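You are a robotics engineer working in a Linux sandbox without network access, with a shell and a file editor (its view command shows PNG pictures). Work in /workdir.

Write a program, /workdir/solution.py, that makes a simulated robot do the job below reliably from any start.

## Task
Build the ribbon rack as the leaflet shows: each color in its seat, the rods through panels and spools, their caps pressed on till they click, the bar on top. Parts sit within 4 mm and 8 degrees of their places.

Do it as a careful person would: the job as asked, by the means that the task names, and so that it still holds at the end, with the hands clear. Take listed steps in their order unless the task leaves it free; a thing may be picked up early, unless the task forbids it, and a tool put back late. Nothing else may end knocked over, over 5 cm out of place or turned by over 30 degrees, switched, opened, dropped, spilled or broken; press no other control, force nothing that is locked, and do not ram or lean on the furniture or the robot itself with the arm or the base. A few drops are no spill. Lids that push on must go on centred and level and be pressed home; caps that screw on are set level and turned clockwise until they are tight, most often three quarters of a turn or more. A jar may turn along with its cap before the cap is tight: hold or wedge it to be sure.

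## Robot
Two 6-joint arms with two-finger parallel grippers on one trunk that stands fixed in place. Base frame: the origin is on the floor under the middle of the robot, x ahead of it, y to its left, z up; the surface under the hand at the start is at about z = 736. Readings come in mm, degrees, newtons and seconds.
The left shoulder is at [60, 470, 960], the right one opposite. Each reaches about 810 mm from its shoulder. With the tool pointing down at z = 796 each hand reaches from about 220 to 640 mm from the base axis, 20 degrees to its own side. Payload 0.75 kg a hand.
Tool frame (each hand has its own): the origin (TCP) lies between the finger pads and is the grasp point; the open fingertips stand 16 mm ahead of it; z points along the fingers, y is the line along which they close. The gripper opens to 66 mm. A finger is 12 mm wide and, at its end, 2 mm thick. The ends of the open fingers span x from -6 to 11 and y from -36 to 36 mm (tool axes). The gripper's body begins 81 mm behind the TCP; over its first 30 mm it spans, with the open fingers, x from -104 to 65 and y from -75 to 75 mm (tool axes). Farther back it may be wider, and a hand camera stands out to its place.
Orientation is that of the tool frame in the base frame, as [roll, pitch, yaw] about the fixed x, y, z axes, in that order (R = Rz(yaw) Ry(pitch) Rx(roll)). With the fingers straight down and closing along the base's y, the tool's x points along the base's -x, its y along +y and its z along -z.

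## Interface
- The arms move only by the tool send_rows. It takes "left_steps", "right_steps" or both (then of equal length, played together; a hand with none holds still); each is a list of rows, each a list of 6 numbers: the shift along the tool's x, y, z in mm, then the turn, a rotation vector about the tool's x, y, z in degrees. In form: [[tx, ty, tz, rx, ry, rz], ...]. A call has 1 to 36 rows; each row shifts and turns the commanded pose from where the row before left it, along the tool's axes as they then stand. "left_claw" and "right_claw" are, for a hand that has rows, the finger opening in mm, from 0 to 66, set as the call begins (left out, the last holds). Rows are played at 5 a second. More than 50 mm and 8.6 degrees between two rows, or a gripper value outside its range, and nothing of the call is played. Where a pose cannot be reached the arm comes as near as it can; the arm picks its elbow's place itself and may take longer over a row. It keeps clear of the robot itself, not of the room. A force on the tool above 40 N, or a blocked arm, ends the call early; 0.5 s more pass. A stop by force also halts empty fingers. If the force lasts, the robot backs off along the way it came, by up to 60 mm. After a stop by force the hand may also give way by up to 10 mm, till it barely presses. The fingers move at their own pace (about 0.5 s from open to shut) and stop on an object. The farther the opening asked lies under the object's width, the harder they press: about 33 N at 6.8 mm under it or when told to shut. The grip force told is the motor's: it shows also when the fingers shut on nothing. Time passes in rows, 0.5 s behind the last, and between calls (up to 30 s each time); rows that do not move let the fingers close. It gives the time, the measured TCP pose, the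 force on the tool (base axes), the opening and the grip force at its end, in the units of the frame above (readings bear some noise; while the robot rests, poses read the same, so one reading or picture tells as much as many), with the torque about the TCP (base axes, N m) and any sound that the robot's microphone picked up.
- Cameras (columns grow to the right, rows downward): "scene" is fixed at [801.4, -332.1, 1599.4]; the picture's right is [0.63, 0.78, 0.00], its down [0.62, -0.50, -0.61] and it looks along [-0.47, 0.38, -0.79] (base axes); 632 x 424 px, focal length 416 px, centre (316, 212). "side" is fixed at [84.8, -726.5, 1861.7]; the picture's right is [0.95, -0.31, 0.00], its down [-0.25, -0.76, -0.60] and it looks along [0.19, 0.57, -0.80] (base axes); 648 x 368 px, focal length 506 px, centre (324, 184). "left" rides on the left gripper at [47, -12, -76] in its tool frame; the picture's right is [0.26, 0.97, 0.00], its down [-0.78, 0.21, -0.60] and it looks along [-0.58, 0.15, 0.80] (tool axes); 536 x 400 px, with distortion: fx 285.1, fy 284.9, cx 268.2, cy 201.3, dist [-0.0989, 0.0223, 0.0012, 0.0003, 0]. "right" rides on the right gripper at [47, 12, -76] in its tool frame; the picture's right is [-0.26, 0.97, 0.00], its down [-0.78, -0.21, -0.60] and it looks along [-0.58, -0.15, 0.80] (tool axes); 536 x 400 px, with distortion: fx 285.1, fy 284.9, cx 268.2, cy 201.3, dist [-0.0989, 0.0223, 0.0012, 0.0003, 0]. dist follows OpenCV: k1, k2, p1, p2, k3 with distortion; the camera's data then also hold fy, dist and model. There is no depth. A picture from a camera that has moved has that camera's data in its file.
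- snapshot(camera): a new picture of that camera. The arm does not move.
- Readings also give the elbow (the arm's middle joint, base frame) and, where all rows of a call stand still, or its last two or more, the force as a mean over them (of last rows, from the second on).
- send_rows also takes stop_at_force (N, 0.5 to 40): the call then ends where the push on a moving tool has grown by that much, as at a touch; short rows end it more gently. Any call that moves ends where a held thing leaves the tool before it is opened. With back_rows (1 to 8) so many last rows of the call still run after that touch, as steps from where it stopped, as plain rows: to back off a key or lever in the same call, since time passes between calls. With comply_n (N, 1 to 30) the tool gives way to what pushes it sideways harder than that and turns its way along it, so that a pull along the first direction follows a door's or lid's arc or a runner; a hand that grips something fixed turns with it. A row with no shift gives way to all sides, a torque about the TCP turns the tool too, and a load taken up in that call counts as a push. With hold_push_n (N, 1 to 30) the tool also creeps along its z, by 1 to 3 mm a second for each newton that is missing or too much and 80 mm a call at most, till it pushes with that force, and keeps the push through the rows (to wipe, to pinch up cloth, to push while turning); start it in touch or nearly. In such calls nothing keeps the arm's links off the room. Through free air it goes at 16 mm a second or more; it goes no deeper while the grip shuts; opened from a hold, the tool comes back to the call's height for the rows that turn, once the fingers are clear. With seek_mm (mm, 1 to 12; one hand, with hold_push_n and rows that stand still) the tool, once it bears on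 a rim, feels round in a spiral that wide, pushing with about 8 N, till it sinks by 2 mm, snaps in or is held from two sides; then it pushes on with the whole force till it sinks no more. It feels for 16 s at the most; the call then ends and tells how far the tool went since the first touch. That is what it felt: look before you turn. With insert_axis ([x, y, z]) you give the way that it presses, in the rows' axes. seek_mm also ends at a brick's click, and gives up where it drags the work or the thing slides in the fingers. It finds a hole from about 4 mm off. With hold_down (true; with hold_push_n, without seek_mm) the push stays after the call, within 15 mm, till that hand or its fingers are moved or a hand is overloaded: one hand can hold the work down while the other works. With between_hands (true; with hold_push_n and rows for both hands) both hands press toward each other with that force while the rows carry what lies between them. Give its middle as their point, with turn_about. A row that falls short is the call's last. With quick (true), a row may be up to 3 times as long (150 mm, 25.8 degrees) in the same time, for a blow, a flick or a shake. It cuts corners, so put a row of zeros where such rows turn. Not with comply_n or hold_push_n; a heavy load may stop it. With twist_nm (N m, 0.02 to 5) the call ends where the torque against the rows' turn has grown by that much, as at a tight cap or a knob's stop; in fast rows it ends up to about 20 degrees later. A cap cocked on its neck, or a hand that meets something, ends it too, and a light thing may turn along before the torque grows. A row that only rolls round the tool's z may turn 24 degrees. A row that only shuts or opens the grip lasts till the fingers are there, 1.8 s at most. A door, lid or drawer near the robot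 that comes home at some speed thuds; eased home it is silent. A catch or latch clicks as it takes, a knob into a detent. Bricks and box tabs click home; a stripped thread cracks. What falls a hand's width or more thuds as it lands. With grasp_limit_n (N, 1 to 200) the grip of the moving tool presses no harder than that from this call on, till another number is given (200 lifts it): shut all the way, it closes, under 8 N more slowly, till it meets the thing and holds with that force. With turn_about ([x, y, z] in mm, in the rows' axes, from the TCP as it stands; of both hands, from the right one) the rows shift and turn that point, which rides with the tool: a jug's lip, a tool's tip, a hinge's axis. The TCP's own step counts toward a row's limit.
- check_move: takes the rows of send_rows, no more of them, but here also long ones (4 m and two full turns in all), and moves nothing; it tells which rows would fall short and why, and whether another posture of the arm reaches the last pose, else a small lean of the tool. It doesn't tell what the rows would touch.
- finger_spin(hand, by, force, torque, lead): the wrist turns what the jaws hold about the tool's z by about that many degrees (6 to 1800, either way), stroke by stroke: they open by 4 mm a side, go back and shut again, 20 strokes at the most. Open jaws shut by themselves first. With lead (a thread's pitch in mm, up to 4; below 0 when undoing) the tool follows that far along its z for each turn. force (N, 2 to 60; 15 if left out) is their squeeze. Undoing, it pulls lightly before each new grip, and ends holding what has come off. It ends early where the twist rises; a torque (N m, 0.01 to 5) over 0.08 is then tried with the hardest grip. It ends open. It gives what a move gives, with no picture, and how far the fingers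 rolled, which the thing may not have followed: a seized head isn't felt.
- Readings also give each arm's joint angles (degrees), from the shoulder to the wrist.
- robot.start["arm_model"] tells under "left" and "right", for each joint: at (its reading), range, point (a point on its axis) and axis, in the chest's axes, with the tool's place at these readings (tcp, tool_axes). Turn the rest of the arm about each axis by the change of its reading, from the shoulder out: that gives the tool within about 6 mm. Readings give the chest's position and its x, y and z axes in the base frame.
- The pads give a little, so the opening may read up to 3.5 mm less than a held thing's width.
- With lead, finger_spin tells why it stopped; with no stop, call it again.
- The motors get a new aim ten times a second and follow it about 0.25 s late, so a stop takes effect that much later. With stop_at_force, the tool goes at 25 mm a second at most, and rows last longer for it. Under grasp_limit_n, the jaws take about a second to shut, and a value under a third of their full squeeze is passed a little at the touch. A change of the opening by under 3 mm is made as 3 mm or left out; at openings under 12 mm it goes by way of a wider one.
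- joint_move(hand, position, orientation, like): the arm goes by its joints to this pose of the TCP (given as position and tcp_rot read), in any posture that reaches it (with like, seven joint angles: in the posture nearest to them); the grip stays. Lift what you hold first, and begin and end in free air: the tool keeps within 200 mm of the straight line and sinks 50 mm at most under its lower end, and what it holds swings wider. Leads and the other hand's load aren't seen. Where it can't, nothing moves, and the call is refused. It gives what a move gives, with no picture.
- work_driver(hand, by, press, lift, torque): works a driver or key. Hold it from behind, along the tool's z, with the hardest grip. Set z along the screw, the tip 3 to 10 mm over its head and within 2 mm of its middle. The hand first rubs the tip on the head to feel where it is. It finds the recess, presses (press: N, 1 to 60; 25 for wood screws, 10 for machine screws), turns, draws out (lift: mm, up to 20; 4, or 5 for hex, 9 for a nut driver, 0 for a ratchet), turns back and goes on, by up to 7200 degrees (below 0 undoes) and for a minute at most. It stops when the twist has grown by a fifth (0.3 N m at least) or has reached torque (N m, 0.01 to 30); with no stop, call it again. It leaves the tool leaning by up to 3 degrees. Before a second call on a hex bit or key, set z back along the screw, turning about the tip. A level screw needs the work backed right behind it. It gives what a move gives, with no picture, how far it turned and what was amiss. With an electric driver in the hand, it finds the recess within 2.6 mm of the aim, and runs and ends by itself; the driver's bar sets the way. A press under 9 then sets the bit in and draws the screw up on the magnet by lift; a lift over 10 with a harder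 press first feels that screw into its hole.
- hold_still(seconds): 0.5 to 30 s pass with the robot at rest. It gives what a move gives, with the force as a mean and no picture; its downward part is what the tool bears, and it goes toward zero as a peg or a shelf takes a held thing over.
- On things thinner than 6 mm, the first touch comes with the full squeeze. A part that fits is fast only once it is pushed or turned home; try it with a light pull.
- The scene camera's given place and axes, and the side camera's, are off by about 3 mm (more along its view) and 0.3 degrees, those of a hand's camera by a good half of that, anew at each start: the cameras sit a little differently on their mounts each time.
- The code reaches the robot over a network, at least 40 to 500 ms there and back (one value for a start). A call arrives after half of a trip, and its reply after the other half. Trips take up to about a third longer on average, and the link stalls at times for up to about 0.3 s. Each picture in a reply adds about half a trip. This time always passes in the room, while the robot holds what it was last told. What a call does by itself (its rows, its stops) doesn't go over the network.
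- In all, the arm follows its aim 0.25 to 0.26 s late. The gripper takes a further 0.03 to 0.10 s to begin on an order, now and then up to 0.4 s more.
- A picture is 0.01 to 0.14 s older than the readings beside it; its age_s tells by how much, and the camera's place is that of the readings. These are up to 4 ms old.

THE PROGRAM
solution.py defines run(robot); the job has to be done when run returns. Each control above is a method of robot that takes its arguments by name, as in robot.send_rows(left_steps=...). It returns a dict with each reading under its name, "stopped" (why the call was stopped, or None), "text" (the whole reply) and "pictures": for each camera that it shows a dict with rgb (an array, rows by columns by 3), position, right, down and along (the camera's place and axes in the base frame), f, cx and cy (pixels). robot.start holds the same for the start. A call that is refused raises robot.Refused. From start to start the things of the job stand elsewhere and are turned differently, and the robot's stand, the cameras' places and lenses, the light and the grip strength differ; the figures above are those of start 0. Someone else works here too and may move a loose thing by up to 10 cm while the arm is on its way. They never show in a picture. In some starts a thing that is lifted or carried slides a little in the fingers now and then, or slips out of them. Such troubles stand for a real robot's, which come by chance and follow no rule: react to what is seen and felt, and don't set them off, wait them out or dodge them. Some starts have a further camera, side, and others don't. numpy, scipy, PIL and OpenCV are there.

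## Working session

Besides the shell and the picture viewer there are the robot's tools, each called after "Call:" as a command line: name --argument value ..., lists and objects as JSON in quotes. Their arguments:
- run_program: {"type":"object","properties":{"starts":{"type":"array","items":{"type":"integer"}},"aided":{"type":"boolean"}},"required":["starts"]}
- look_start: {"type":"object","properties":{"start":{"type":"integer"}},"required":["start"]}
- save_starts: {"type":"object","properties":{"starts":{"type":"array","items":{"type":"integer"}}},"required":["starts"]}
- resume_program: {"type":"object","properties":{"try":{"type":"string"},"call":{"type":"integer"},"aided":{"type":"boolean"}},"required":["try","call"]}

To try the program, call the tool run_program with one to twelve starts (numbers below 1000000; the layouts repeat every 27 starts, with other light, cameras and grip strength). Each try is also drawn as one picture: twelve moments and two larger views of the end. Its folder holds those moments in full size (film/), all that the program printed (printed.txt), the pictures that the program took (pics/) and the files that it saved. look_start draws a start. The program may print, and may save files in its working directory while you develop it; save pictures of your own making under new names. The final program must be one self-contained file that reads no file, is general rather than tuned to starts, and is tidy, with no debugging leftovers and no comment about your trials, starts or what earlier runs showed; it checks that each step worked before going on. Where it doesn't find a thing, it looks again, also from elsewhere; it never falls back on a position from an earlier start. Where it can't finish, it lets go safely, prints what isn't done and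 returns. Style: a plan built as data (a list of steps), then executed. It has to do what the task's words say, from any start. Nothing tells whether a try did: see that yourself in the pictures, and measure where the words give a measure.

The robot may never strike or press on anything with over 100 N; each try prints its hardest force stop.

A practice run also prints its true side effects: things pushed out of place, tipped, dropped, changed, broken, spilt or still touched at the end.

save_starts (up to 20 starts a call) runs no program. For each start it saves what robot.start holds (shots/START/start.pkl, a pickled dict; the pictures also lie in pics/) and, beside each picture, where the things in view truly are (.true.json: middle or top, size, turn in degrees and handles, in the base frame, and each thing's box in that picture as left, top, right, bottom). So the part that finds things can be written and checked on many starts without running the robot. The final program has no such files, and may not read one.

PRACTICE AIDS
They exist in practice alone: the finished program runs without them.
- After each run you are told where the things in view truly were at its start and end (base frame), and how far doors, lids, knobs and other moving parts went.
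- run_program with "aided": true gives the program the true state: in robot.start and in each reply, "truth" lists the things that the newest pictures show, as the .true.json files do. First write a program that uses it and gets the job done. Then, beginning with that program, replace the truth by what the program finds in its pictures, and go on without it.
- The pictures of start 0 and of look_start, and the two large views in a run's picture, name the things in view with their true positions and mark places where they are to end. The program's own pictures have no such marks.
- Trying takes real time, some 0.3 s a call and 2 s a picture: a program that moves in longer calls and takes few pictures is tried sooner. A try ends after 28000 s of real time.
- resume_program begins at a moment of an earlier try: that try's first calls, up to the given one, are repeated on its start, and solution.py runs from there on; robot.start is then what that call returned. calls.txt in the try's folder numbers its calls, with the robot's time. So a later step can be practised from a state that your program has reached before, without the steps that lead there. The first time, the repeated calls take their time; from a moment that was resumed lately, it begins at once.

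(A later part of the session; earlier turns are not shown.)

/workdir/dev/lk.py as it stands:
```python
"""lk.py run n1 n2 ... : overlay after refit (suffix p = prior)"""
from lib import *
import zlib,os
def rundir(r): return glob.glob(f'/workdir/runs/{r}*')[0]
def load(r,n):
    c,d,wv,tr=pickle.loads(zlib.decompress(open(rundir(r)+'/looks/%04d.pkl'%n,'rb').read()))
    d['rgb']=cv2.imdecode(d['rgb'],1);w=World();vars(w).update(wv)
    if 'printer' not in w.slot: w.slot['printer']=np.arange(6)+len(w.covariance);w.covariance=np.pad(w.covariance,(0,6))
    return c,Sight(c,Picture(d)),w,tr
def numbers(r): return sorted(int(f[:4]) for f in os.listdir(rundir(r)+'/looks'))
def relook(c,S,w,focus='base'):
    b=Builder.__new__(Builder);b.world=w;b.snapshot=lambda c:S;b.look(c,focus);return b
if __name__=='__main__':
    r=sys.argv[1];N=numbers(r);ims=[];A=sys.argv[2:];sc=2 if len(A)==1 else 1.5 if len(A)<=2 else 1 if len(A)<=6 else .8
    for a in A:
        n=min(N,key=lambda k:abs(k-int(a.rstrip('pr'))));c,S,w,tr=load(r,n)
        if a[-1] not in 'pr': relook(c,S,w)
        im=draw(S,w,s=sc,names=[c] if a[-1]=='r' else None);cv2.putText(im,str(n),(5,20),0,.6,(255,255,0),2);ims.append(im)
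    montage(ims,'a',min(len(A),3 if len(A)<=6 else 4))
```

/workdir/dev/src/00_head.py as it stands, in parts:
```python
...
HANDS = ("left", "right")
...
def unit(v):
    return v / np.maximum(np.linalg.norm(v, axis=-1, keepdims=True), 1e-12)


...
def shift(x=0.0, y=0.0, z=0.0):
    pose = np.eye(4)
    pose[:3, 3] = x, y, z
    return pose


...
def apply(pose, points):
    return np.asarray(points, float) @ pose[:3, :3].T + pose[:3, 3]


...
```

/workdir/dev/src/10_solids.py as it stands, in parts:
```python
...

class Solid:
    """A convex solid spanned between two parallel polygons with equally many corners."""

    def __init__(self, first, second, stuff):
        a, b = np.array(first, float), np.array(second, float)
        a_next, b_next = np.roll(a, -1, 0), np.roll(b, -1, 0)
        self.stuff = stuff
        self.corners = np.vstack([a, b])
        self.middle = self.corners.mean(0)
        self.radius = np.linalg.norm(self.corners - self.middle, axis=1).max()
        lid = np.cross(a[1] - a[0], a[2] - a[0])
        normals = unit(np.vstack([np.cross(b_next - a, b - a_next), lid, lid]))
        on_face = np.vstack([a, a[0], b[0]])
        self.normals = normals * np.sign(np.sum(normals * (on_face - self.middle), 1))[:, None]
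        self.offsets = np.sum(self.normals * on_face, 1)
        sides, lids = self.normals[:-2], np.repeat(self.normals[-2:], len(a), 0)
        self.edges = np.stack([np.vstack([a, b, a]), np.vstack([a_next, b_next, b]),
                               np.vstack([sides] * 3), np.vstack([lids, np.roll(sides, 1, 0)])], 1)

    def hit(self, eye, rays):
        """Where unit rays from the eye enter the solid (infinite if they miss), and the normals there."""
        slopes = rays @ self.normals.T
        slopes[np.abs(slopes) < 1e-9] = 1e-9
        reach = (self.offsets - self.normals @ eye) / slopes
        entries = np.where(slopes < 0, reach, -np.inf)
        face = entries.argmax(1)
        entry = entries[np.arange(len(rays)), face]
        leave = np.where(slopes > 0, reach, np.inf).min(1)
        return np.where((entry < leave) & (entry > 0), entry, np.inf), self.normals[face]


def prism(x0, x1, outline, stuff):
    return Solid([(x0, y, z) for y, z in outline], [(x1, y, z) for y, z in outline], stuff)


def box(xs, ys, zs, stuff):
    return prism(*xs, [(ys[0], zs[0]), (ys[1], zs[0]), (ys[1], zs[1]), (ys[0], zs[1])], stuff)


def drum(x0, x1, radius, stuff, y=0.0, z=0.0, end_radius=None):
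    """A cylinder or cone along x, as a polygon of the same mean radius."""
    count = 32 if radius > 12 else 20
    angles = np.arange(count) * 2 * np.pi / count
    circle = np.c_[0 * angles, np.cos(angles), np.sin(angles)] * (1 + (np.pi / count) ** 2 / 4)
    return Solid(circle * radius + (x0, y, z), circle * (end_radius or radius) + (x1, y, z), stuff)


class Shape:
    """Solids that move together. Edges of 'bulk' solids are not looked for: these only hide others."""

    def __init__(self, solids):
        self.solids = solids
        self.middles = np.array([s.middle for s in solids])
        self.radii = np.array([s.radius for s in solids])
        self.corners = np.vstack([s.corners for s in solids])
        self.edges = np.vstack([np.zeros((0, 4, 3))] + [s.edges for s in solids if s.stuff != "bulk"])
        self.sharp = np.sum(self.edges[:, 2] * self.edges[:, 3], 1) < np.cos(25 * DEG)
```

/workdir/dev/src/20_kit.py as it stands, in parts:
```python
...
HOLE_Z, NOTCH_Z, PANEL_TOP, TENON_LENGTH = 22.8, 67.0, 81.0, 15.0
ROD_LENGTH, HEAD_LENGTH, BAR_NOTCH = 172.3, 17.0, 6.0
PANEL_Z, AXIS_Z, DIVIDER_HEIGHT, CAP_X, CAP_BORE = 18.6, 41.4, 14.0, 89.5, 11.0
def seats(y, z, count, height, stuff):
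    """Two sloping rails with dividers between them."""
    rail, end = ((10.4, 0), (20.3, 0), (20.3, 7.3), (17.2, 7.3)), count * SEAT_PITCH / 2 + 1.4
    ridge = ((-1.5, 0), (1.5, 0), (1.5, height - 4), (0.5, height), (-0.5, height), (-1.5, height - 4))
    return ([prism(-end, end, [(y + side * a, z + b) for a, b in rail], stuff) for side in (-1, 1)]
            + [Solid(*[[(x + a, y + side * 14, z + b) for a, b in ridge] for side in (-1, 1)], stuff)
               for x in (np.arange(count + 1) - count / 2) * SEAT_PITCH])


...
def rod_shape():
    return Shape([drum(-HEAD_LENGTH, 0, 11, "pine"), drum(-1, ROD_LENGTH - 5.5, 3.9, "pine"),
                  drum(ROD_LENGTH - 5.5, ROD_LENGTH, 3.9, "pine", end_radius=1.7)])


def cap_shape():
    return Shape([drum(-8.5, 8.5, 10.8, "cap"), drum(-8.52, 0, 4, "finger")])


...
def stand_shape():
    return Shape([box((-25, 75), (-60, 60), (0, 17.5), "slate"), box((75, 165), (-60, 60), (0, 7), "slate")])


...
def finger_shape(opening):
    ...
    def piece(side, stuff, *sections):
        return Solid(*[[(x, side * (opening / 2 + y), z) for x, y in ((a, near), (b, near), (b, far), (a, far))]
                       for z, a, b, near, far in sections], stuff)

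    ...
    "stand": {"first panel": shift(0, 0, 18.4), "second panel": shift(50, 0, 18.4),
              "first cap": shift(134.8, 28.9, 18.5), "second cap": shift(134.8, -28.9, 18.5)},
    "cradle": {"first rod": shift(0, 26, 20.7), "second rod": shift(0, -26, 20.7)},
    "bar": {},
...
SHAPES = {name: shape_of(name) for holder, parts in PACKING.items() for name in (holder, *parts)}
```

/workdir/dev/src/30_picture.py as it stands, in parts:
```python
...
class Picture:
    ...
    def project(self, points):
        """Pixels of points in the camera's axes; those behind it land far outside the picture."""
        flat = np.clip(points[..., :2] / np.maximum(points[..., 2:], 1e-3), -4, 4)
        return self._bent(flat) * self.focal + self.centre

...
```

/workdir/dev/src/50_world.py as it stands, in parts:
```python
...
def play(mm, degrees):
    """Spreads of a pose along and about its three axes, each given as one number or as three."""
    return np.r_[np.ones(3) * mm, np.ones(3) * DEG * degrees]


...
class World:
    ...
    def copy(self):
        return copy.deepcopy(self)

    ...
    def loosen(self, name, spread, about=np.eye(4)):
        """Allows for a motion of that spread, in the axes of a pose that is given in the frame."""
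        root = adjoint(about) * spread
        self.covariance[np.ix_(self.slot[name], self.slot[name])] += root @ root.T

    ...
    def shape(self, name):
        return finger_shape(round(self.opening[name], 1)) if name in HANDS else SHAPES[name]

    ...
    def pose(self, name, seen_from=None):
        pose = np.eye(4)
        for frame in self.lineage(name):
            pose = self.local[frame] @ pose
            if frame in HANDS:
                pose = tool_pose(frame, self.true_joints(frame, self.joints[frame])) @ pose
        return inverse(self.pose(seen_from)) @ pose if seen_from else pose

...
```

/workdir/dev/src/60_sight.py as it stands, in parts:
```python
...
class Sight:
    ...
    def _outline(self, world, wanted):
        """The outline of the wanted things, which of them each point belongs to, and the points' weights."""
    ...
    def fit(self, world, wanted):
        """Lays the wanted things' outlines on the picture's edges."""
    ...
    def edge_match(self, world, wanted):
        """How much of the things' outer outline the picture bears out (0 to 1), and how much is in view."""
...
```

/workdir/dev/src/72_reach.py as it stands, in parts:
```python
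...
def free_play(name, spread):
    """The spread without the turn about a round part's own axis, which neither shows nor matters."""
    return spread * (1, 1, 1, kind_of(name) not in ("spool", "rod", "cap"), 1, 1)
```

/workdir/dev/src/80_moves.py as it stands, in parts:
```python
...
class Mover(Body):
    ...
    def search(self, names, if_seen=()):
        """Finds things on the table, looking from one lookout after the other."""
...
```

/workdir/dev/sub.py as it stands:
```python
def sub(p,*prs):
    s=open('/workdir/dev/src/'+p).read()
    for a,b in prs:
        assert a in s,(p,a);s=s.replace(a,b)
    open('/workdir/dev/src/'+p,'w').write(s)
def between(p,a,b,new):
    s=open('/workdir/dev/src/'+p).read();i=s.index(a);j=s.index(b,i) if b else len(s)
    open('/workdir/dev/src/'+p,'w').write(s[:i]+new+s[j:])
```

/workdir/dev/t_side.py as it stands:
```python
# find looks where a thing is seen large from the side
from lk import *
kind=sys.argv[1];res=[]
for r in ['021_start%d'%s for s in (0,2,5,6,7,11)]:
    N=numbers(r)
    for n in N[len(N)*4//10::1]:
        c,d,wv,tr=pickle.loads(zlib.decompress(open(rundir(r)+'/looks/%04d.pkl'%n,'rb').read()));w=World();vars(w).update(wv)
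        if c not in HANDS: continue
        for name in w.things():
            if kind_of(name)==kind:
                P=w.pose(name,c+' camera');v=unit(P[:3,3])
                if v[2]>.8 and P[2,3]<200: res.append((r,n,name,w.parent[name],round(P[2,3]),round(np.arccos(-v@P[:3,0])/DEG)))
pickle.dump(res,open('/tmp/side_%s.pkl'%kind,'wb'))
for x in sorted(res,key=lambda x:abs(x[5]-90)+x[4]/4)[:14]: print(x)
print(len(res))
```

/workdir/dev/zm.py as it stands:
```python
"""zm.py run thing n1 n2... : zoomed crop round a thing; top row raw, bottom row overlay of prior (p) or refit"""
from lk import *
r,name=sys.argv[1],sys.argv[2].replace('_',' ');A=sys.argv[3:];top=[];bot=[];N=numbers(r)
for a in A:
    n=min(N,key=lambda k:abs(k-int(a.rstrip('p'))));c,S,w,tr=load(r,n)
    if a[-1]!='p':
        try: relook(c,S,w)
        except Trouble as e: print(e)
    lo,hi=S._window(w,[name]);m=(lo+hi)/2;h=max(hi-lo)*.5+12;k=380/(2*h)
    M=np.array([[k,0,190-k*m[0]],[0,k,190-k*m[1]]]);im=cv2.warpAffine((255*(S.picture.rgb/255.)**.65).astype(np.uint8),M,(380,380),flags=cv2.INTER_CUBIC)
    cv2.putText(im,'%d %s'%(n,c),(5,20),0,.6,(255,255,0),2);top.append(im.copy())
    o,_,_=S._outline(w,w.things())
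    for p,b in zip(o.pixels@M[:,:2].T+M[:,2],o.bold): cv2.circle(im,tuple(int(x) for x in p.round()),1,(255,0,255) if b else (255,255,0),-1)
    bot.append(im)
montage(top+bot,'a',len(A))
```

View /workdir/v/a.png

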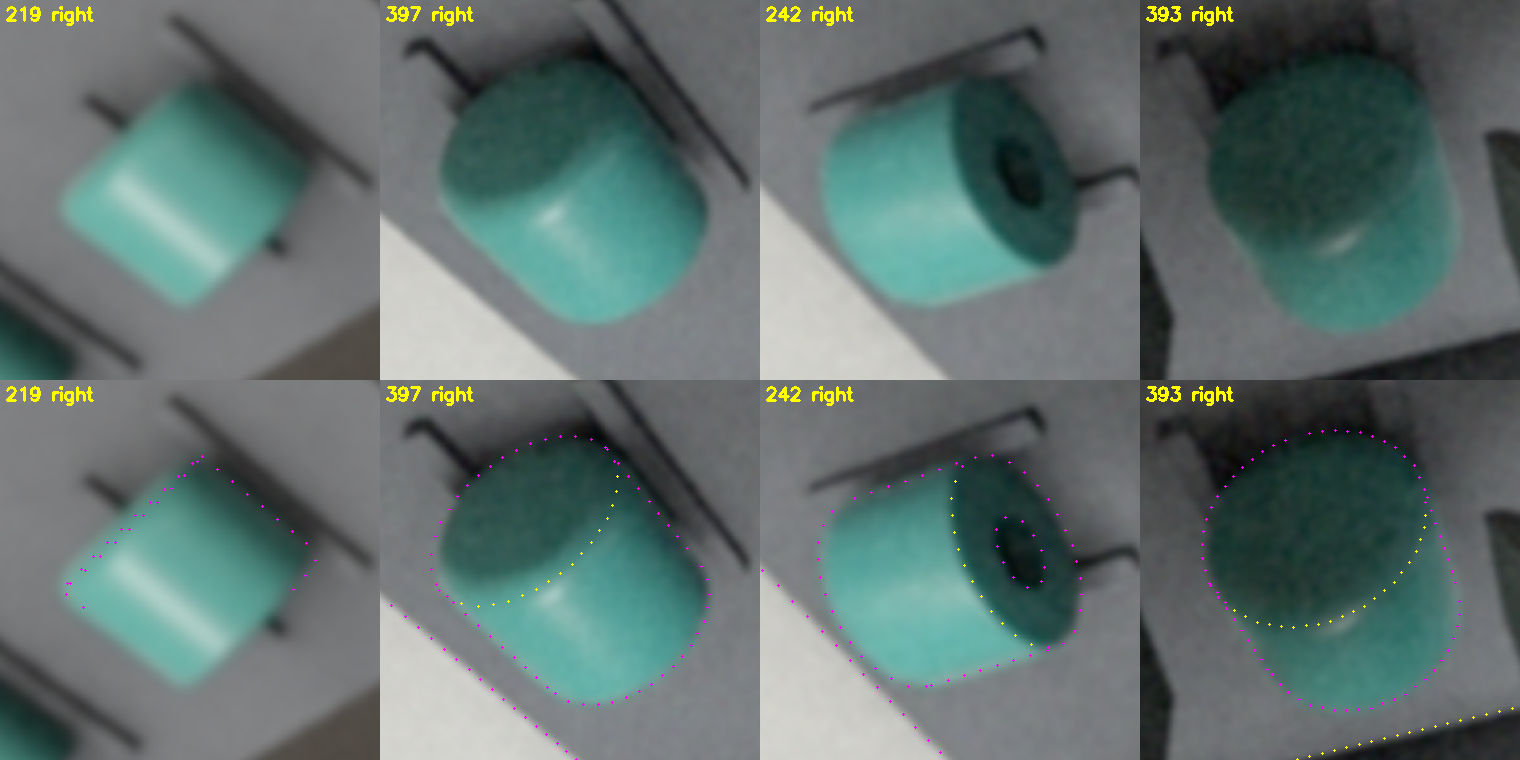

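```bash
cd /workdir/dev; export OMP_NUM_THREADS=1 OPENBLAS_NUM_THREADS=1; cp -r src src_bak4; cat sub.py; cat > /tmp/e.py <<'E'
from sub import *
between('src/10_solids.py','class Solid:','    def hit(','''class Solid:
    """A convex solid spanned by parallel polygons with equally many corners."""

    def __init__(self, rings, stuff):
        rings = np.array(rings, float)
        nexts, count = np.roll(rings, -1, 1), rings.shape[1]
        self.stuff = stuff
        self.corners = np.vstack(rings)
        self.middle = self.corners.mean(0)
        self.radius = np.linalg.norm(self.corners - self.middle, axis=1).max()
        lid = np.cross(*(rings[0, 1:3] - rings[0, 0]))
        normals = unit(np.vstack([lid, *np.cross(nexts[1:] - rings[:-1], rings[1:] - nexts[:-1]), lid]))
        on_face = np.vstack([rings[0, 0], *rings[:-1], rings[-1, 0]])
        self.normals = normals * np.sign(np.sum(normals * (on_face - self.middle), 1))[:, None]
        self.offsets = np.sum(self.normals * on_face, 1)
        faces = np.pad(self.normals, ((count - 1, count - 1), (0, 0)), "edge").reshape(-1, count, 3)
        around = np.stack([rings, nexts, faces[:-1], faces[1:]], 2)
        along = np.stack([rings[:-1], rings[1:], faces[1:-1], np.roll(faces[1:-1], 1, 1)], 2)
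        self.edges = np.vstack([*around, *along])

''')
between('src/10_solids.py','def drum(','class Shape','''def lathed(profile, stuff, y=0.0, z=0.0):
    """A round solid along x from its (x, radius) profile, with polygons of the same mean radius."""
    count = 32 if profile[0][1] > 12 else 20
    angles = np.arange(count) * 2 * np.pi / count
    circle = np.c_[0 * angles, np.cos(angles), np.sin(angles)] * (1 + (np.pi / count) ** 2 / 4)
    return Solid([circle * radius + (x, y, z) for x, radius in profile], stuff)


def drum(x0, x1, radius, stuff, y=0.0, z=0.0):
    return lathed([(x0, radius), (x1, radius)], stuff, y, z)


def knob(x0, x1, radius, rounding, stuff):
    """A drum whose edge at x1 is rounded."""
    return lathed([(x0, radius)] + [(x1 + np.sign(x0 - x1) * rounding * (1 - np.sin(angle)),
                                     radius - rounding * (1 - np.cos(angle)))
                                    for angle in np.linspace(0, np.pi / 2, 5)], stuff)


''')
sub('src/10_solids.py',("Solid([(x0, y, z) for y, z in outline], [(x1, y, z) for y, z in outline], stuff)","Solid([[(x, y, z) for y, z in outline] for x in (x0, x1)], stuff)"))
sub('src/20_kit.py',("Solid(*[[(x + a","Solid([[(x + a"),("Solid(*[[(x, side","Solid([[(x, side"),("""                       for z, a, b, near""","""                      for z, a, b, near"""))
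E
PYTHONPATH=. python /tmp/e.py; cat > t_dim.py <<'E'
from lk import *
import lib
from scipy.optimize import minimize
kind=sys.argv[1];res=pickle.load(open('/tmp/side_%s.pkl'%kind,'rb'));lib.note=lambda *a:None
res=[x for x in res if x[4]<135 and x[3] not in HANDS][:26];D=[]
for r,n,name,*_ in res:
    c,S,w,tr=load(r,n)
    try: relook(c,S,w,name)
    except Trouble: continue
    w.loosen(name,free_play(name,play((1,.3,.3),.5)));D.append((S,w,name))
print(len(D))
def mk(p):
    if kind=='cap': return Shape([knob(-8.5,p[0],p[1],p[2],'cap'),drum(-8.52,0,4,'finger')])
    return Shape([knob(0,-p[0],p[1],p[2],'pine'),lathed([(-1,3.9),(ROD_LENGTH-5.5,3.9),(ROD_LENGTH,1.7)],'pine')])
def f(p):
    SHAPES['first '+kind]=SHAPES['second '+kind]=mk(p);m=[];o=[]
    for S,w,name in D:
        w=w.copy();S.fit(w,[name]);ol,_,wt=S._outline(w,[name]);off,wo=ol.search(4)
        m.append((np.average((wo*np.exp(-.5*(off/.6)**2)).sum(1),weights=wt*ol.outer+1e-9),S.edge_match(w,[name])[0]))
        if w.parent[name] in('stand','cradle'): o.append(np.abs(w.local[name][:3,3]))
    print(np.array(p),np.mean(m,0).round(3).tolist(),np.mean(o,0),flush=True)
for p in eval(sys.argv[2]): f(p)
E
time python t_dim.py cap "[(8.5,10.8,.05),(8.5,10.8,2),(8.5,11,2),(9.5,11,2),(9.5,11,3),(9.5,11,4),(10.5,11,3),(10.5,11,4),(9.5,10.8,3),(9.5,10.6,3),(8.5,11,3)]"
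```

```text
def sub(p,*prs):
    s=open('/workdir/dev/src/'+p).read()
    for a,b in prs:
        assert a in s,(p,a);s=s.replace(a,b)
    open('/workdir/dev/src/'+p,'w').write(s)
def between(p,a,b,new):
    s=open('/workdir/dev/src/'+p).read();i=s.index(a);j=s.index(b,i) if b else len(s)
    open('/workdir/dev/src/'+p,'w').write(s[:i]+new+s[j:])
25Traceback (most recent call last):
  File "/tmp/e.py", line 2, in <module>
    between('src/10_solids.py','class Solid:','    def hit(','''class Solid:
    ~~~~~~~^^^^^^^^^^^^^^^^^^^^^^^^^^^^^^^^^^^^^^^^^^^^^^^^^^^^^^^^^^^^^^^^^
        """A convex solid spanned by parallel polygons with equally many corners."""
        ^^^^^^^^^^^^^^^^^^^^^^^^^^^^^^^^^^^^^^^^^^^^^^^^^^^^^^^^^^^^^^^^^^^^^^^^^^^^
    ...<17 lines>...
    
    
    ''')
    ^^^^
  File "/workdir/dev/sub.py", line 7, in between
    s=open('/workdir/dev/src/'+p).read();i=s.index(a);j=s.index(b,i) if b else len(s)
      ~~~~^^^^^^^^^^^^^^^^^^^^^^^
FileNotFoundError: [Errno 2] No such file or directory: '/workdir/dev/src/src/10_solids.py'
Traceback (most recent call last):
  File "/workdir/dev/t_dim.py", line 22, in <module>
    for p in eval(sys.argv[2]): f(p)
                                ~^^^
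  File "/workdir/dev/t_dim.py", line 16, in f
    SHAPES['first '+kind]=SHAPES['second '+kind]=mk(p);m=[];o=[]
                                                 ~~^^^
  File "/workdir/dev/t_dim.py", line 13, in mk
    if kind=='cap': return Shape([knob(-8.5,p[0],p[1],p[2],'cap'),drum(-8.52,0,4,'finger')])
                                  ^^^^
NameError: name 'knob' is not defined

real	0m4.528s
user	0m4.237s
sys	0m0.189s
```

```bash
cd /workdir/dev; export OMP_NUM_THREADS=1 OPENBLAS_NUM_THREADS=1; sed -i "s#'src/#'#" /tmp/e.py; cat >> /tmp/e.py <<'E'
between('20_kit.py','def rod_shape','def cap_shape','''def rod_shape():
    return Shape([drum(-HEAD_LENGTH, 0, 11, "pine"),
                  lathed([(-1, 3.9), (ROD_LENGTH - 5.5, 3.9), (ROD_LENGTH, 1.7)], "pine")])


''')
E
PYTHONPATH=. python /tmp/e.py; time python t_dim.py cap "[(8.5,10.8,.05),(8.5,10.8,2),(8.5,11,2),(9.5,11,2),(9.5,11,3),(9.5,11,4),(10.5,11,3),(10.5,11,4),(9.5,10.8,3),(9.5,10.6,3),(8.5,11,3)]"; python t_side.py rod | head -5;  python t_dim.py rod "[(17,11,.05),(17,11,2),(17,11,3),(18,11,2),(18,11,3),(18,11,4),(16,11,2),(17,10.8,2),(18,10.8,3)]"
```

```text
25
('021_start11', 384, 'second rod', 'cradle', 89, 121)
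('021_start0', 324, 'second rod', 'cradle', 116, 131)
('021_start5', 335, 'second rod', 'cradle', 113, 132)
('021_start7', 361, 'second rod', 'cradle', 114, 132)
('021_start11', 382, 'second rod', 'cradle', 118, 132)
26Traceback (most recent call last):
  File "/workdir/dev/t_dim.py", line 22, in <module>
    for p in eval(sys.argv[2]): f(p)
                                ~^^^
  File "/workdir/dev/t_dim.py", line 18, in f
    w=w.copy();S.fit(w,[name]);ol,_,wt=S._outline(w,[name]);off,wo=ol.search(4)
                                                                   ~~~~~~~~~^^^
  File "/workdir/dev/src/30_picture.py", line 122, in search
    one, other = self.picture.colours(line + along), self.picture.colours(line - along)
                 ~~~~~~~~~~~~~~~~~~~~^^^^^^^^^^^^^^
  File "/workdir/dev/src/30_picture.py", line 42, in colours
    return cv2.remap(self.rgb, pixels.astype(np.float32), None, cv2.INTER_LINEAR,
           ~~~~~~~~~^^^^^^^^^^^^^^^^^^^^^^^^^^^^^^^^^^^^^^^^^^^^^^^^^^^^^^^^^^^^^
                     borderMode=cv2.BORDER_REPLICATE)
                     ^^^^^^^^^^^^^^^^^^^^^^^^^^^^^^^^
cv2.error: OpenCV(4.12.0) /io/opencv/modules/imgproc/src/imgwarp.cpp:1703: error: (-215:Assertion failed) !_map1.empty() in function 'remap'


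real	0m4.788s
user	0m4.502s
sys	0m0.165s
Traceback (most recent call last):
  File "/workdir/dev/t_dim.py", line 22, in <module>
    for p in eval(sys.argv[2]): f(p)
                                ~^^^
  File "/workdir/dev/t_dim.py", line 18, in f
    w=w.copy();S.fit(w,[name]);ol,_,wt=S._outline(w,[name]);off,wo=ol.search(4)
                                                                   ~~~~~~~~~^^^
  File "/workdir/dev/src/30_picture.py", line 122, in search
    one, other = self.picture.colours(line + along), self.picture.colours(line - along)
                 ~~~~~~~~~~~~~~~~~~~~^^^^^^^^^^^^^^
  File "/workdir/dev/src/30_picture.py", line 42, in colours
    return cv2.remap(self.rgb, pixels.astype(np.float32), None, cv2.INTER_LINEAR,
           ~~~~~~~~~^^^^^^^^^^^^^^^^^^^^^^^^^^^^^^^^^^^^^^^^^^^^^^^^^^^^^^^^^^^^^
cv2.error: OpenCV(4.12.0) /io/opencv/modules/imgproc/src/imgwarp.cpp:1703: error: (-215:Assertion failed) !_map1.empty() in function 'remap'
```

```bash
cd /workdir/dev; export OMP_NUM_THREADS=1 OPENBLAS_NUM_THREADS=1; sed -i 's/    w.loosen(name,free/    if S.edge_match(w,[name])[1]<.4: continue\n    w.loosen(name,free/; s/\[:26\]/[:60]/' t_dim.py; time python t_dim.py cap "[(8.5,10.8,.05),(8.5,10.8,2),(8.5,11,2),(9.5,11,2),(9.5,11,3),(9.5,11,4),(10.5,11,3),(10.5,11,4),(9.5,10.8,3),(9.5,10.6,3),(8.5,11,3)]";  python t_dim.py rod "[(17,11,.05),(17,11,2),(17,11,3),(18,11,2),(18,11,3),(18,11,4),(16,11,2),(17,10.8,2),(18,10.8,3)]"
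```

```text
23
[ 8.5  10.8   0.05] [0.29, 0.464] [133.78  28.99  18.15]
[ 8.5 10.8  2. ] [0.308, 0.492] [134.36  28.99  18.22]
[ 8.5 11.   2. ] [0.319, 0.48] [134.28  28.97  18.13]
[ 9.5 11.   2. ] [0.284, 0.445] [133.85  28.98  18.08]
[ 9.5 11.   3. ] [0.307, 0.47] [134.06  28.98  18.09]
[ 9.5 11.   4. ] [0.323, 0.493] [134.37  28.98  18.15]
[10.5 11.   3. ] [0.262, 0.415] [133.87  29.    18.06]
[10.5 11.   4. ] [0.297, 0.455] [133.88  28.99  18.07]
[ 9.5 10.8  3. ] [0.314, 0.489] [134.15  28.99  18.18]
[ 9.5 10.6  3. ] [0.288, 0.482] [134.2   28.99  18.26]
[ 8.5 11.   3. ] [0.315, 0.501] [134.46  28.97  18.18]
37
[17.   11.    0.05] [0.463, 0.792] [ 0.19 25.85 20.39]
[17 11  2] [0.518, 0.816] [ 0.94 25.85 20.39]
[17 11  3] [0.475, 0.778] [ 1.36 25.84 20.4 ]
[18 11  2] [0.484, 0.809] [ 0.32 25.85 20.38]
[18 11  3] [0.513, 0.82] [ 0.74 25.85 20.38]
[18 11  4] [0.502, 0.802] [ 1.16 25.84 20.4 ]
[16 11  2] [0.436, 0.738] [ 1.56 25.83 20.4 ]
[17.  10.8  2. ] [0.449, 0.786] [ 1.11 25.81 20.47]
[18.  10.8  3. ] [0.461, 0.799] [ 0.91 25.81 20.47]
real	0m10.690s
user	0m10.389s
sys	0m0.187s
```

```bash
cd /workdir/dev; export OMP_NUM_THREADS=1 OPENBLAS_NUM_THREADS=1; cat > /tmp/e.py <<'E'
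from sub import *
sub('20_kit.py',('drum(-HEAD_LENGTH, 0, 11, "pine")','knob(0, -HEAD_LENGTH, 11, 2.5, "pine")'),('drum(-8.5, 8.5, 10.8, "cap")','knob(-8.5, 8.5, 11, 2.7, "cap")'),
 ('172.3, 17.0','172.0, 17.4'),('shift(134.8, 28.9, 18.5)','shift(134.4, 29, 18.1)'),('shift(134.8, -28.9, 18.5)','shift(134.4, -29, 18.1)'),
 ('shift(0, 26, 20.7)','shift(0.8, 25.9, 20.4)'),('shift(0, -26, 20.7)','shift(0.8, -25.9, 20.4)'),
 ('''box((75, 165), (-60, 60), (0, 7), "slate")])''','''box((75, 165), (-60, 60), (0, 7), "slate")]
                 + [box((121, 148), (y - 1.5, y + 1.5), (7, 10), "slate") for y in (-38.5, -19.5, 19.5, 38.5)])'''))
E
PYTHONPATH=. python /tmp/e.py; for c in ".36, .8, .77" ".3, .62, .58" ".25, .5, .47" ".2, .42, .4"; do sed -i -E "s/cap=\(\.[^)]*\),$/cap=($c),/" src/20_kit.py; python t_dim.py cap "[(8.5,11,2.7)]" | tail -1; done; grep -n "cap=" src/20_kit.py; sed -i 's/h=max(hi-lo)\*.5+12/h=max(hi-lo)*float(os.environ.get("ZM",.5))+12/' zm.py; ZM=1 python zm.py 021_start11 second_cap 440 442 >/dev/null; cp ../v/a.png /tmp/1.png; ZM=1.2 python zm.py 021_start5 second_cap 397 242 >/dev/null;  python -c "
import cv2,numpy as np
cv2.imwrite('/workdir/v/a.png',np.hstack([cv2.imread(f) for f in ('/tmp/1.png','/workdir/v/a.png')]))"
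```

```text
[ 8.5 11.   2.7] [0.323, 0.497] [134.44  29.02  18.16]
[ 8.5 11.   2.7] [0.316, 0.738] [134.49  28.97  18.09]
[ 8.5 11.   2.7] [0.309, 0.726] [134.49  28.97  18.09]
[ 8.5 11.   2.7] [0.27, 0.417] [134.45  28.97  18.02]
6:    bore=(.25, .21, .17), slot=(.45, .3, .17), finger=(.16, .15, .13), bulk=(.16, .15, .13), cap=(.2, .42, .4),
123:                  printer=printer_shape, panel=panel_shape, rod=rod_shape, cap=cap_shape,
```

View /workdir/v/a.png

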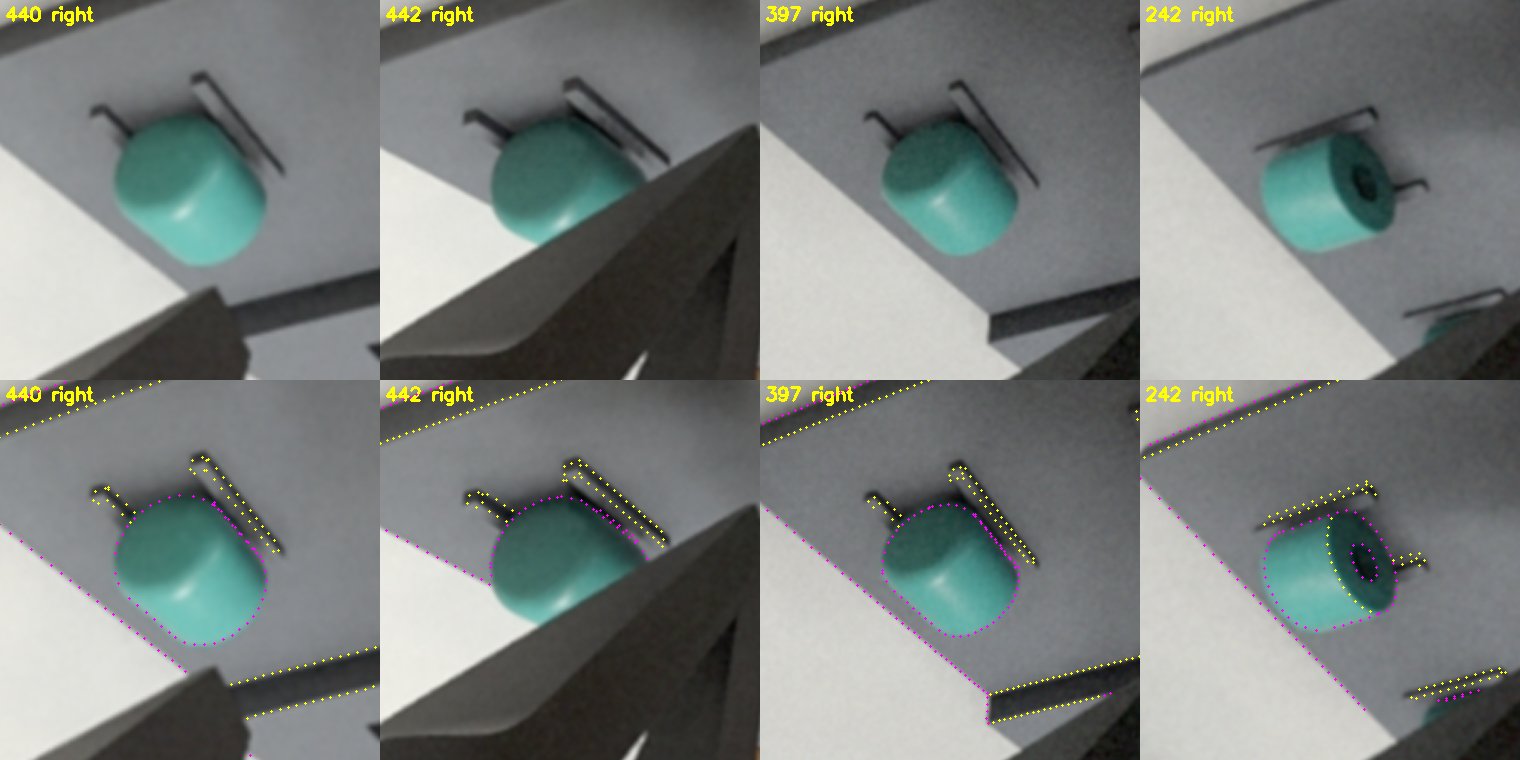

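```bash
cd /workdir/dev; sed -i -E "s/cap=\(\.[^)]*\),$/cap=(.3, .62, .58),/; s/box\(\(121, 148\)/box((120.5, 148.5)/" src/20_kit.py; cd ../runs; f(){ grep -vE " SQ " 021_start$1/log.txt | awk -F'[][]' -v a=$2 -v b=$3 '$2>=a && $2<=b' | sed -E 's/dq \[[^]]*\] //; s/ +/ /g' | cut -c1-150; }; f 0 325 352 | grep -v "pursue first"; echo; f 2 430 450 | grep -v "pursue sec"; echo; f 5 367 377| grep -v "pursue sec"
```

```text
[325] mv l [495.4 350.5 800.5] short [-0.23 0.14 0.33 -0.19 -0.04 -0.1 ] F [-5.1, 0.0, 2.4] w 20.30
[326] pursue base [0.71] 0.27 [-0.24 0.78 -0.13 -0.03 0.01 0.11]
[327] mv l [490.5 333.6 786.1] short [ 0.13 -0.15 0.19 0.28 -0.19 0.09] F [8.8, 0.0, -4.0] w 20.30
[328] pursue base [0.77] 0.29 [-0.28 -0.31 -0.66 -0.02 0.08 -0.02]
[329] mv l [490.5 326.4 787. ] short [-0.05 -0.04 0.14 -0.01 0.06 0.12] F [8.7, 0.6, -3.7] w 20.30
[329] align [0.29 0.57 0.04] [0.29 0.57 0.04]
[330] mv l [487.4 307.7 786. ] short [ 0.07 -0.08 -0.01 -0.03 0.16 0.2 ] F [7.6, 0.2, -4.1] w 20.30
[331] pursue base [0.74] 0.28 [-0.36 -0.03 -0.09 -0.01 0.01 0.05]
[331] stage 155 [-154.63 0.84 -1.1 ] [ 0.24 0.14 -0.08]
[332] mv l [480.8 264.1 784. ] short [ 0.09 -0.42 0.12 -0.2 0.12 -0.06] F [-6.9, 2.2, 1.6] w 20.30
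[333] pursue base [0.73] 0.27 [-0.25 0.06 0.54 -0.01 -0.06 0.04]
[333] stage 110 [-109.78 0.4 -3.25] [-0.38 0.01 0.38]
[334] mv l [472.6 220.2 784.3] short [ 0.03 0.01 -0.62 -0.3 0.49 -0.11] F [-7.6, 2.8, 3.0] w 20.30
[335] pursue base [0.75] 0.30 [ 0.96 0.43 -0.45 0.1 0.03 -0.21]
[335] stage 65 [-66.18 -2.63 -2.12] [-0.34 0.24 0.99]
[336] mv l [471. 186.6 784.3] short [ 0.57 -0.09 -0.38 -0.04 0.05 0.14] F [-8.3, 5.2, 2.9] w 20.30
[337] pursue base [0.82] 0.30 [-0.08 0.13 0.33 -0.01 -0.02 -0.1 ]
[337] stage 28 [-33.14 -0.34 -2.68] [-0.37 0.08 0.69]
[337] CAUGHT first rod 33.14
[338] mv l [471. 193.1 785.4] short [-0.21 -0.16 0.01 -0.02 -0.05 -0.02] F [8.2, -4.6, -4.9] w 20.30
[339] mv l [468.3 183.4 784.5] short [ 0.13 0.05 -0.6 -0.13 0.1 -0.01] F [-8.2, 4.4, 2.2] w 20.30
[340] pursue base [0.86] 0.33 [ 1.17 -0.24 -0.6 0.16 0.02 0.32]
[340] stage 28 [-30.58 -1.63 -1.69] [-0.69 0.18 0.06]
[341] mv l [468.8 168. 785.1] short [ 0.87 -0.11 -0.12 0.1 -0.44 0.05] F [-9.5, 7.3, 5.2] w 20.30
[342] pursue base [0.64] 0.31 [ 0.56 -0.02 0.04 0.07 0.02 -0.07]
[342] stage 8 [-15.66 0.97 -1.55] [-0.61 0.17 0.6 ]
[342] CAUGHT first rod 15.66
[343] mv l [467.9 174.6 785.5] short [-0.21 -0.24 0.24 0.06 -0.21 -0.18] F [8.8, -4.7, -4.6] w 20.30
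[344] mv l [468.4 168.1 784.2] short [ 0.83 -0.14 -0.37 0.19 -0.18 0.29] F [-9.7, 7.9, 4.9] w 20.30
[345] pursue base [0.77] 0.32 [-0.54 0.05 0.06 0.06 0.01 0.02]
[345] stage 8 [-15. 0.45 -2.52] [-0.49 0.33 0.33]
[345] CAUGHT first rod 15.00
[346] mv l [467.2 174. 785. ] short [-0.31 -0.16 -0.03 -0.05 0.13 -0.24] F [8.6, -4.2, -5.6] w 20.30
[347] mv l [468.8 168.3 784.3] short [ 0.82 0.01 -0.38 0.17 -0.27 0.2 ] F [-11.8, 9.3, 6.3] w 20.30
[348] pursue base [0.71] 0.32 [-0.05 0.14 -0.21 0.19 0.03 0.21]
[348] stage 8 [-15.14 1.2 -2.2 ] [-0.61 0.16 0.22]
[348] CAUGHT first rod 15.14
[349] mv l [468.6 173.9 784.7] short [-0.28 -0.48 0.55 0.02 -0.11 -0.41] F [8.1, -3.9, -4.6] w 20.30
[350] mv l [468.3 167.9 785.2] short [ 0.68 -0.02 -0.16 0.4 -0. 0.26] F [-5.9, 5.4, -1.4] w 20.30
[351] pursue base [0.74] 0.32 [0.28 0.51 0.06 0.07 0. 0.24]
[351] stage 8 [-14.65 0.77 -1.61] [-0.01 0.43 -0.07]
[351] CAUGHT first rod 14.65
[352] mv l [466.9 174.5 785.7] short [-0.24 -0.1 -0.03 -0.01 0.01 -0.12] F [9.2, -5.1, -5.4] w 20.30

[430] pursue base [0.82] 0.66 [-0.57 -0.6 -1.17 -0.04 0.15 0.05]
[430] in hand [ 0.61 0.41 -0.11 0. 1.63 -0.8 ]
[431] mv l [461.3 273.1 809.6] short [-0.04 -0.13 0.11 -0.18 0.18 0.08] F [1.2, 0.7, 2.8] w 20.10
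[432] pursue base [0.83] 0.66 [-0.06 -0.3 -0.38 -0.01 0.05 -0.17]
[433] mv l [463.3 253.8 798.7] short [ 0.25 -0.13 0.23 0.04 -0.36 0.21] F [-5.8, 1.8, 3.0] w 20.10
[434] pursue base [0.81] 0.65 [ 0.08 0.08 -0.15 -0.01 0.03 -0.03]
[435] mv l [463.4 248.1 797.7] short [ 0.19 -0.15 -0.01 -0.28 -0.04 0.44] F [-5.5, 1.9, 2.9] w 20.10
[435] align [0.82 0.55 0.2 ] [-0.82 0.55 -0.2 ]
[436] mv l [465.6 235.2 796.9] short [ 0.96 0.15 -0.64 -0.12 0.24 0.81] F [-6.5, 5.5, 2.3] w 20.10
[437] pursue base [0.79] 0.61 [ 0.74 -0.76 0.61 0.02 -0.08 0.19]
[437] stage 155 [-163.77 3.47 -1.82] [ 0.11 0.16 -0.22]
[437] CAUGHT second rod 163.77
[438] mv l [460.5 242.3 799.7] short [-0.17 0.3 -0.25 -0. 0.19 -0.07] F [6.1, -2.4, -4.0] w 20.10
[439] mv l [462. 233. 796.6] short [ 0.72 0.21 -0.75 0.05 0.25 0.9 ] F [-7.1, 5.9, 2.9] w 20.10
[440] pursue base [0.8] 0.61 [ 0.84 -0.38 0.54 0.02 -0.07 0.1 ]
[440] stage 155 [-162.97 0.75 -2.04] [ 0.2 0.16 -0.22]
[440] CAUGHT second rod 162.97
[441] mv l [459.2 241. 799. ] short [-0.09 0.29 -0.42 -0.09 0.2 0.17] F [6.3, -3.1, -3.7] w 20.10
[442] mv l [461.4 231.2 797.7] short [ 0.66 0.2 -0.68 0.08 0.12 0.73] F [-7.0, 5.9, 2.8] w 20.10
[443] pursue base [0.79] 0.61 [ 1.04 0.63 -0.05 -0.01 0.03 0.36]
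[443] stage 155 [-162.83 0.92 -0.58] [ 0.14 -0.22 -0.15]
[443] CAUGHT second rod 162.83
[444] mv l [459.7 238.8 799. ] short [-0.07 0.14 -0.09 0.03 0.14 0.25] F [5.9, -2.2, -4.7] w 20.10
[445] mv l [461.2 227.5 796.5] short [ 0.38 0.14 -0.41 0.34 0.18 0.1 ] F [-7.5, 6.1, 2.7] w 20.10
[446] pursue base [0.79] 0.61 [ 1.6 0.36 0.56 0.01 -0.06 -0.04]
[446] stage 155 [-161.62 0.05 -1.75] [0.02 0.03 0.46]
[446] CAUGHT second rod 161.62
[447] mv l [460.9 236.2 798.2] short [ 0.14 -0.05 -0. -0.13 -0.09 0.26] F [6.4, -2.4, -4.5] w 20.10
[448] mv l [461.3 222.7 798.8] short [ 0.17 0.15 -0.14 0.21 0.14 0.05] F [-4.5, 2.8, 1.8] w 20.10
[449] pursue base [0.81] 0.60 [ 0.98 0.69 -0.06 -0.01 0.03 0.38]
[449] stage 155 [-158.29 0.52 0.51] [ 0.2 -0.34 -0.02]
[450] mv l [464.1 173.9 799.3] short [-0.07 0.14 -0.02 0.15 0.11 -0.64] F [-5.8, 2.9, 2.2] w 20.10

[367] mv l [371.4 357. 796.4] short [ 0.07 -0.16 0.21 -0.06 -0.2 0.22] F [-5.1, 1.0, 2.2] w 20.40
[368] pursue base [0.87] 0.72 [ 0.07 -0.04 0.05 0.01 0. -0.01]
[369] mv l [371.7 351.6 796.3] short [ 0.02 -0.18 0.16 0.06 -0.25 -0.39] F [-4.3, 0.9, 2.5] w 20.40
[369] align [0.3 0.41 0.22] [ 0.3 0.41 -0.22]
[370] mv l [376.7 333.2 796.3] short [ 0.2 -0.19 0.15 0.03 -0.35 -0.31] F [-4.1, 0.4, 2.1] w 20.40
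[371] pursue base [0.88] 0.66 [ 0.01 0.11 -0.37 -0. 0.05 -0.03]
[371] stage 155 [-155.12 -0.18 -0.23] [-0.38 -0.06 0.35]
[372] mv l [387.4 289.5 796.3] short [ 0.08 -0.03 -0.05 -0.06 -0.06 -0.11] F [-4.4, 1.4, 1.9] w 20.40
[373] pursue base [0.37 0.49] 0.58 [ 9.45 1.3 0.23 -0. -0.04 -0.67]
[373] stage 110 [-119.39 -3.82 -0.29] [-0.25 0.14 0.78]
[373] CAUGHT second rod 119.39
[374] mv l [388.3 298.8 795.7] short [-0.09 -0.02 -0.07 0.19 0.15 0.1 ] F [-4.1, 0.3, 0.9] w 20.40
[375] mv l [392.3 281.8 795.7] short [-0.13 0.07 -0.12 0.17 0.3 0.11] F [-4.9, 2.6, 2.3] w 20.40
[376] pursue base [0.56] 0.56 [-0.28 -0.5 -0.07 0. 0.01 0.21]
[376] stage 110 [-110.07 0.42 -0.77] [ 0.29 0.41 -0.64]
[377] mv l [401.6 238.8 795.9] short [ 0.03 0.12 -0.23 0.04 0.2 0.13] F [-4.3, 3.0, 1.7] w 20.40
```

```bash
cd /workdir/dev; export OMP_NUM_THREADS=1 OPENBLAS_NUM_THREADS=1; python lk.py 021_start0 335p 348p >/dev/null; cp ../v/a.png /tmp/1.png; python lk.py 021_start2 434 440 > /dev/null; python -c "
import cv2,numpy as np
cv2.imwrite('/workdir/v/a.png',np.vstack([cv2.imread(f)[:480] for f in ('/tmp/1.png','/workdir/v/a.png')]))"
```

```text
(no output)
```

View /workdir/v/a.png

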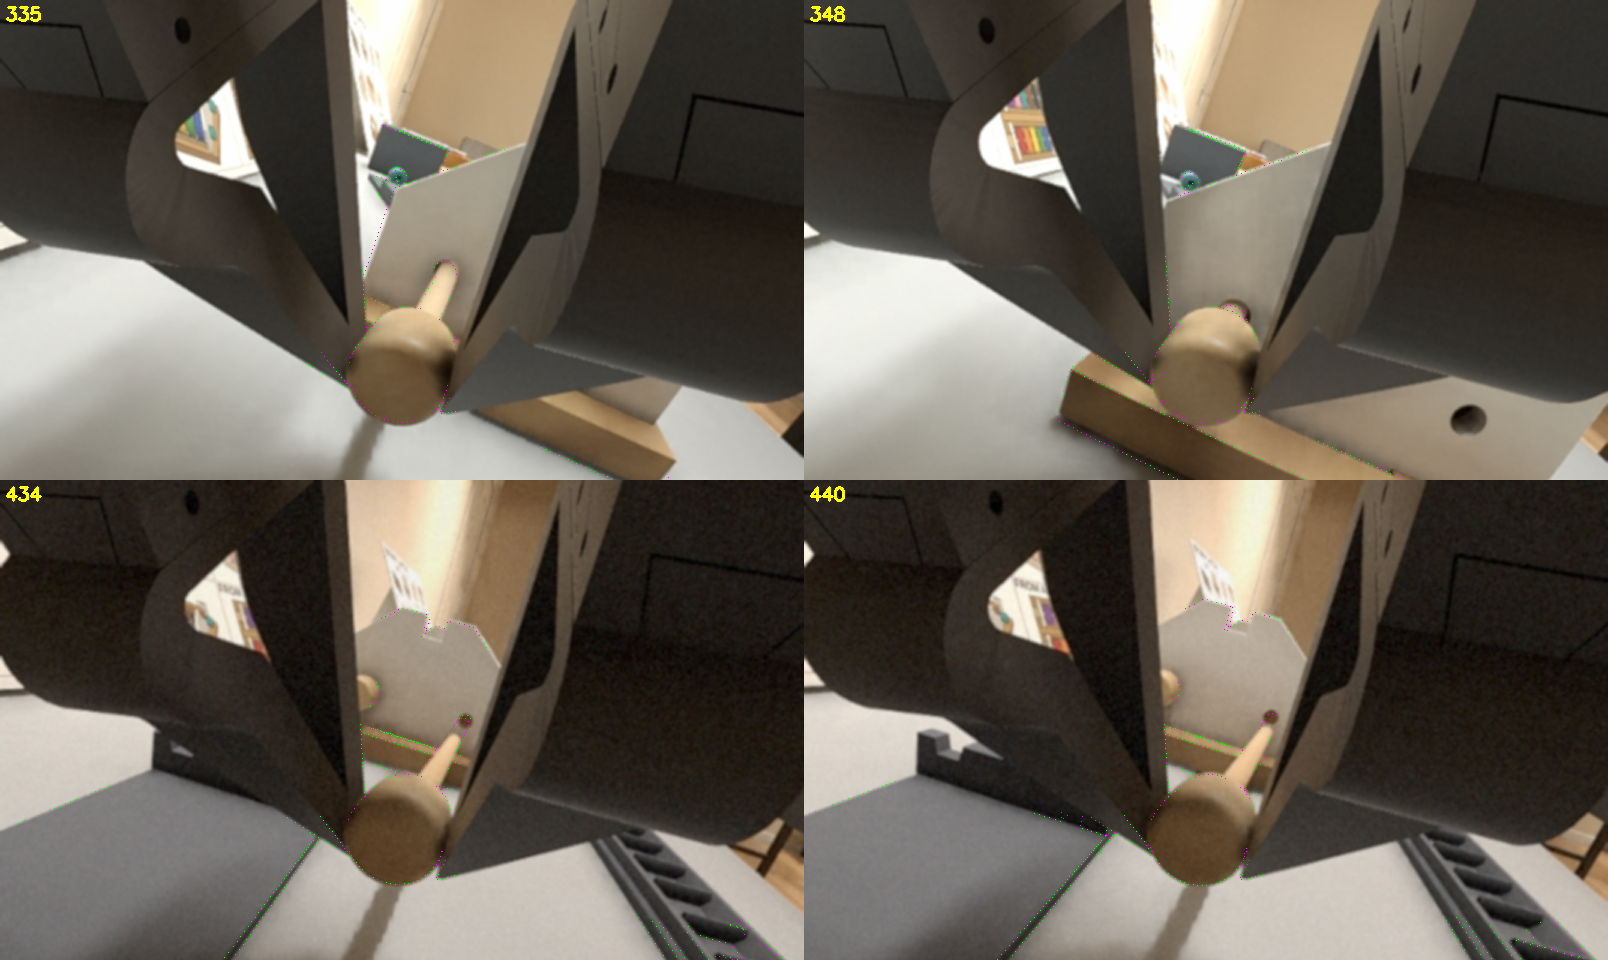

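```bash
cd /workdir/dev; export OMP_NUM_THREADS=1 OPENBLAS_NUM_THREADS=1; python - <<'E'
s=open('zm.py').read()
s=s.replace("    M=np.array(","    if 'PT' in os.environ: m=S.picture.project(apply(w.pose(name,S.frame),[eval(os.environ['PT'])]))[0];h=float(os.environ.get('H',25));k=190/h\n    M=np.array(")
open('zm.py','w').write(s)
E
grep -E "^\[4(2[4-9]|3[0-9]|40)\].*(pursue sec|grasp)" ../runs/021_start2/log.txt; PT="(150,0,0)" H=32 python zm.py 021_start2 second_rod 430 432 434 440
```

```text
[427] grasp second rod 20.10 32.70
[430]    pursue second rod [0.55] 0.92 [ 0.63  0.41 -0.13  0.    1.63 -0.81]
[432]    pursue second rod [0.54] 0.93 [ 0.44  0.11 -0.54 -0.    1.24  0.06]
[434]    pursue second rod [0.55] 0.92 [ 0.    0.01  0.    0.    0.03 -0.06]
[437]    pursue second rod [0.63] 0.86 [-0.03 -0.07 -0.04  0.    0.04 -0.52]
[440]    pursue second rod [0.66] 0.85 [-0.13 -0.04  0.09 -0.   -0.13 -0.22]
   pursue second rod [0.6] 0.9097222222222222 [-0.46  0.38 -0.1   0.    0.29 -1.09]
   pursue base [0.81] 0.6506485849056604 [-0.56 -0.59 -1.17 -0.04  0.15  0.06]
   pursue second rod [0.57] 0.9084507042253521 [-0.78  0.03 -0.36 -0.   -0.23 -0.11]
   pursue base [0.84] 0.6464305789769533 [-0.09 -0.26 -0.38 -0.01  0.05 -0.18]
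   pursue second rod [0.53] 0.9130434782608695 [-0.63 -0.04 -0.04  0.    0.13  0.03]
   pursue base [0.8] 0.6510928961748634 [ 0.09  0.05 -0.15 -0.01  0.03 -0.03]
   pursue second rod [0.63] 0.8642857142857143 [-0.88 -0.06 -0.15  0.   -0.36 -0.22]
   pursue base [0.78] 0.6130614352090862 [ 0.85 -0.37  0.54  0.02 -0.06  0.1 ]
```

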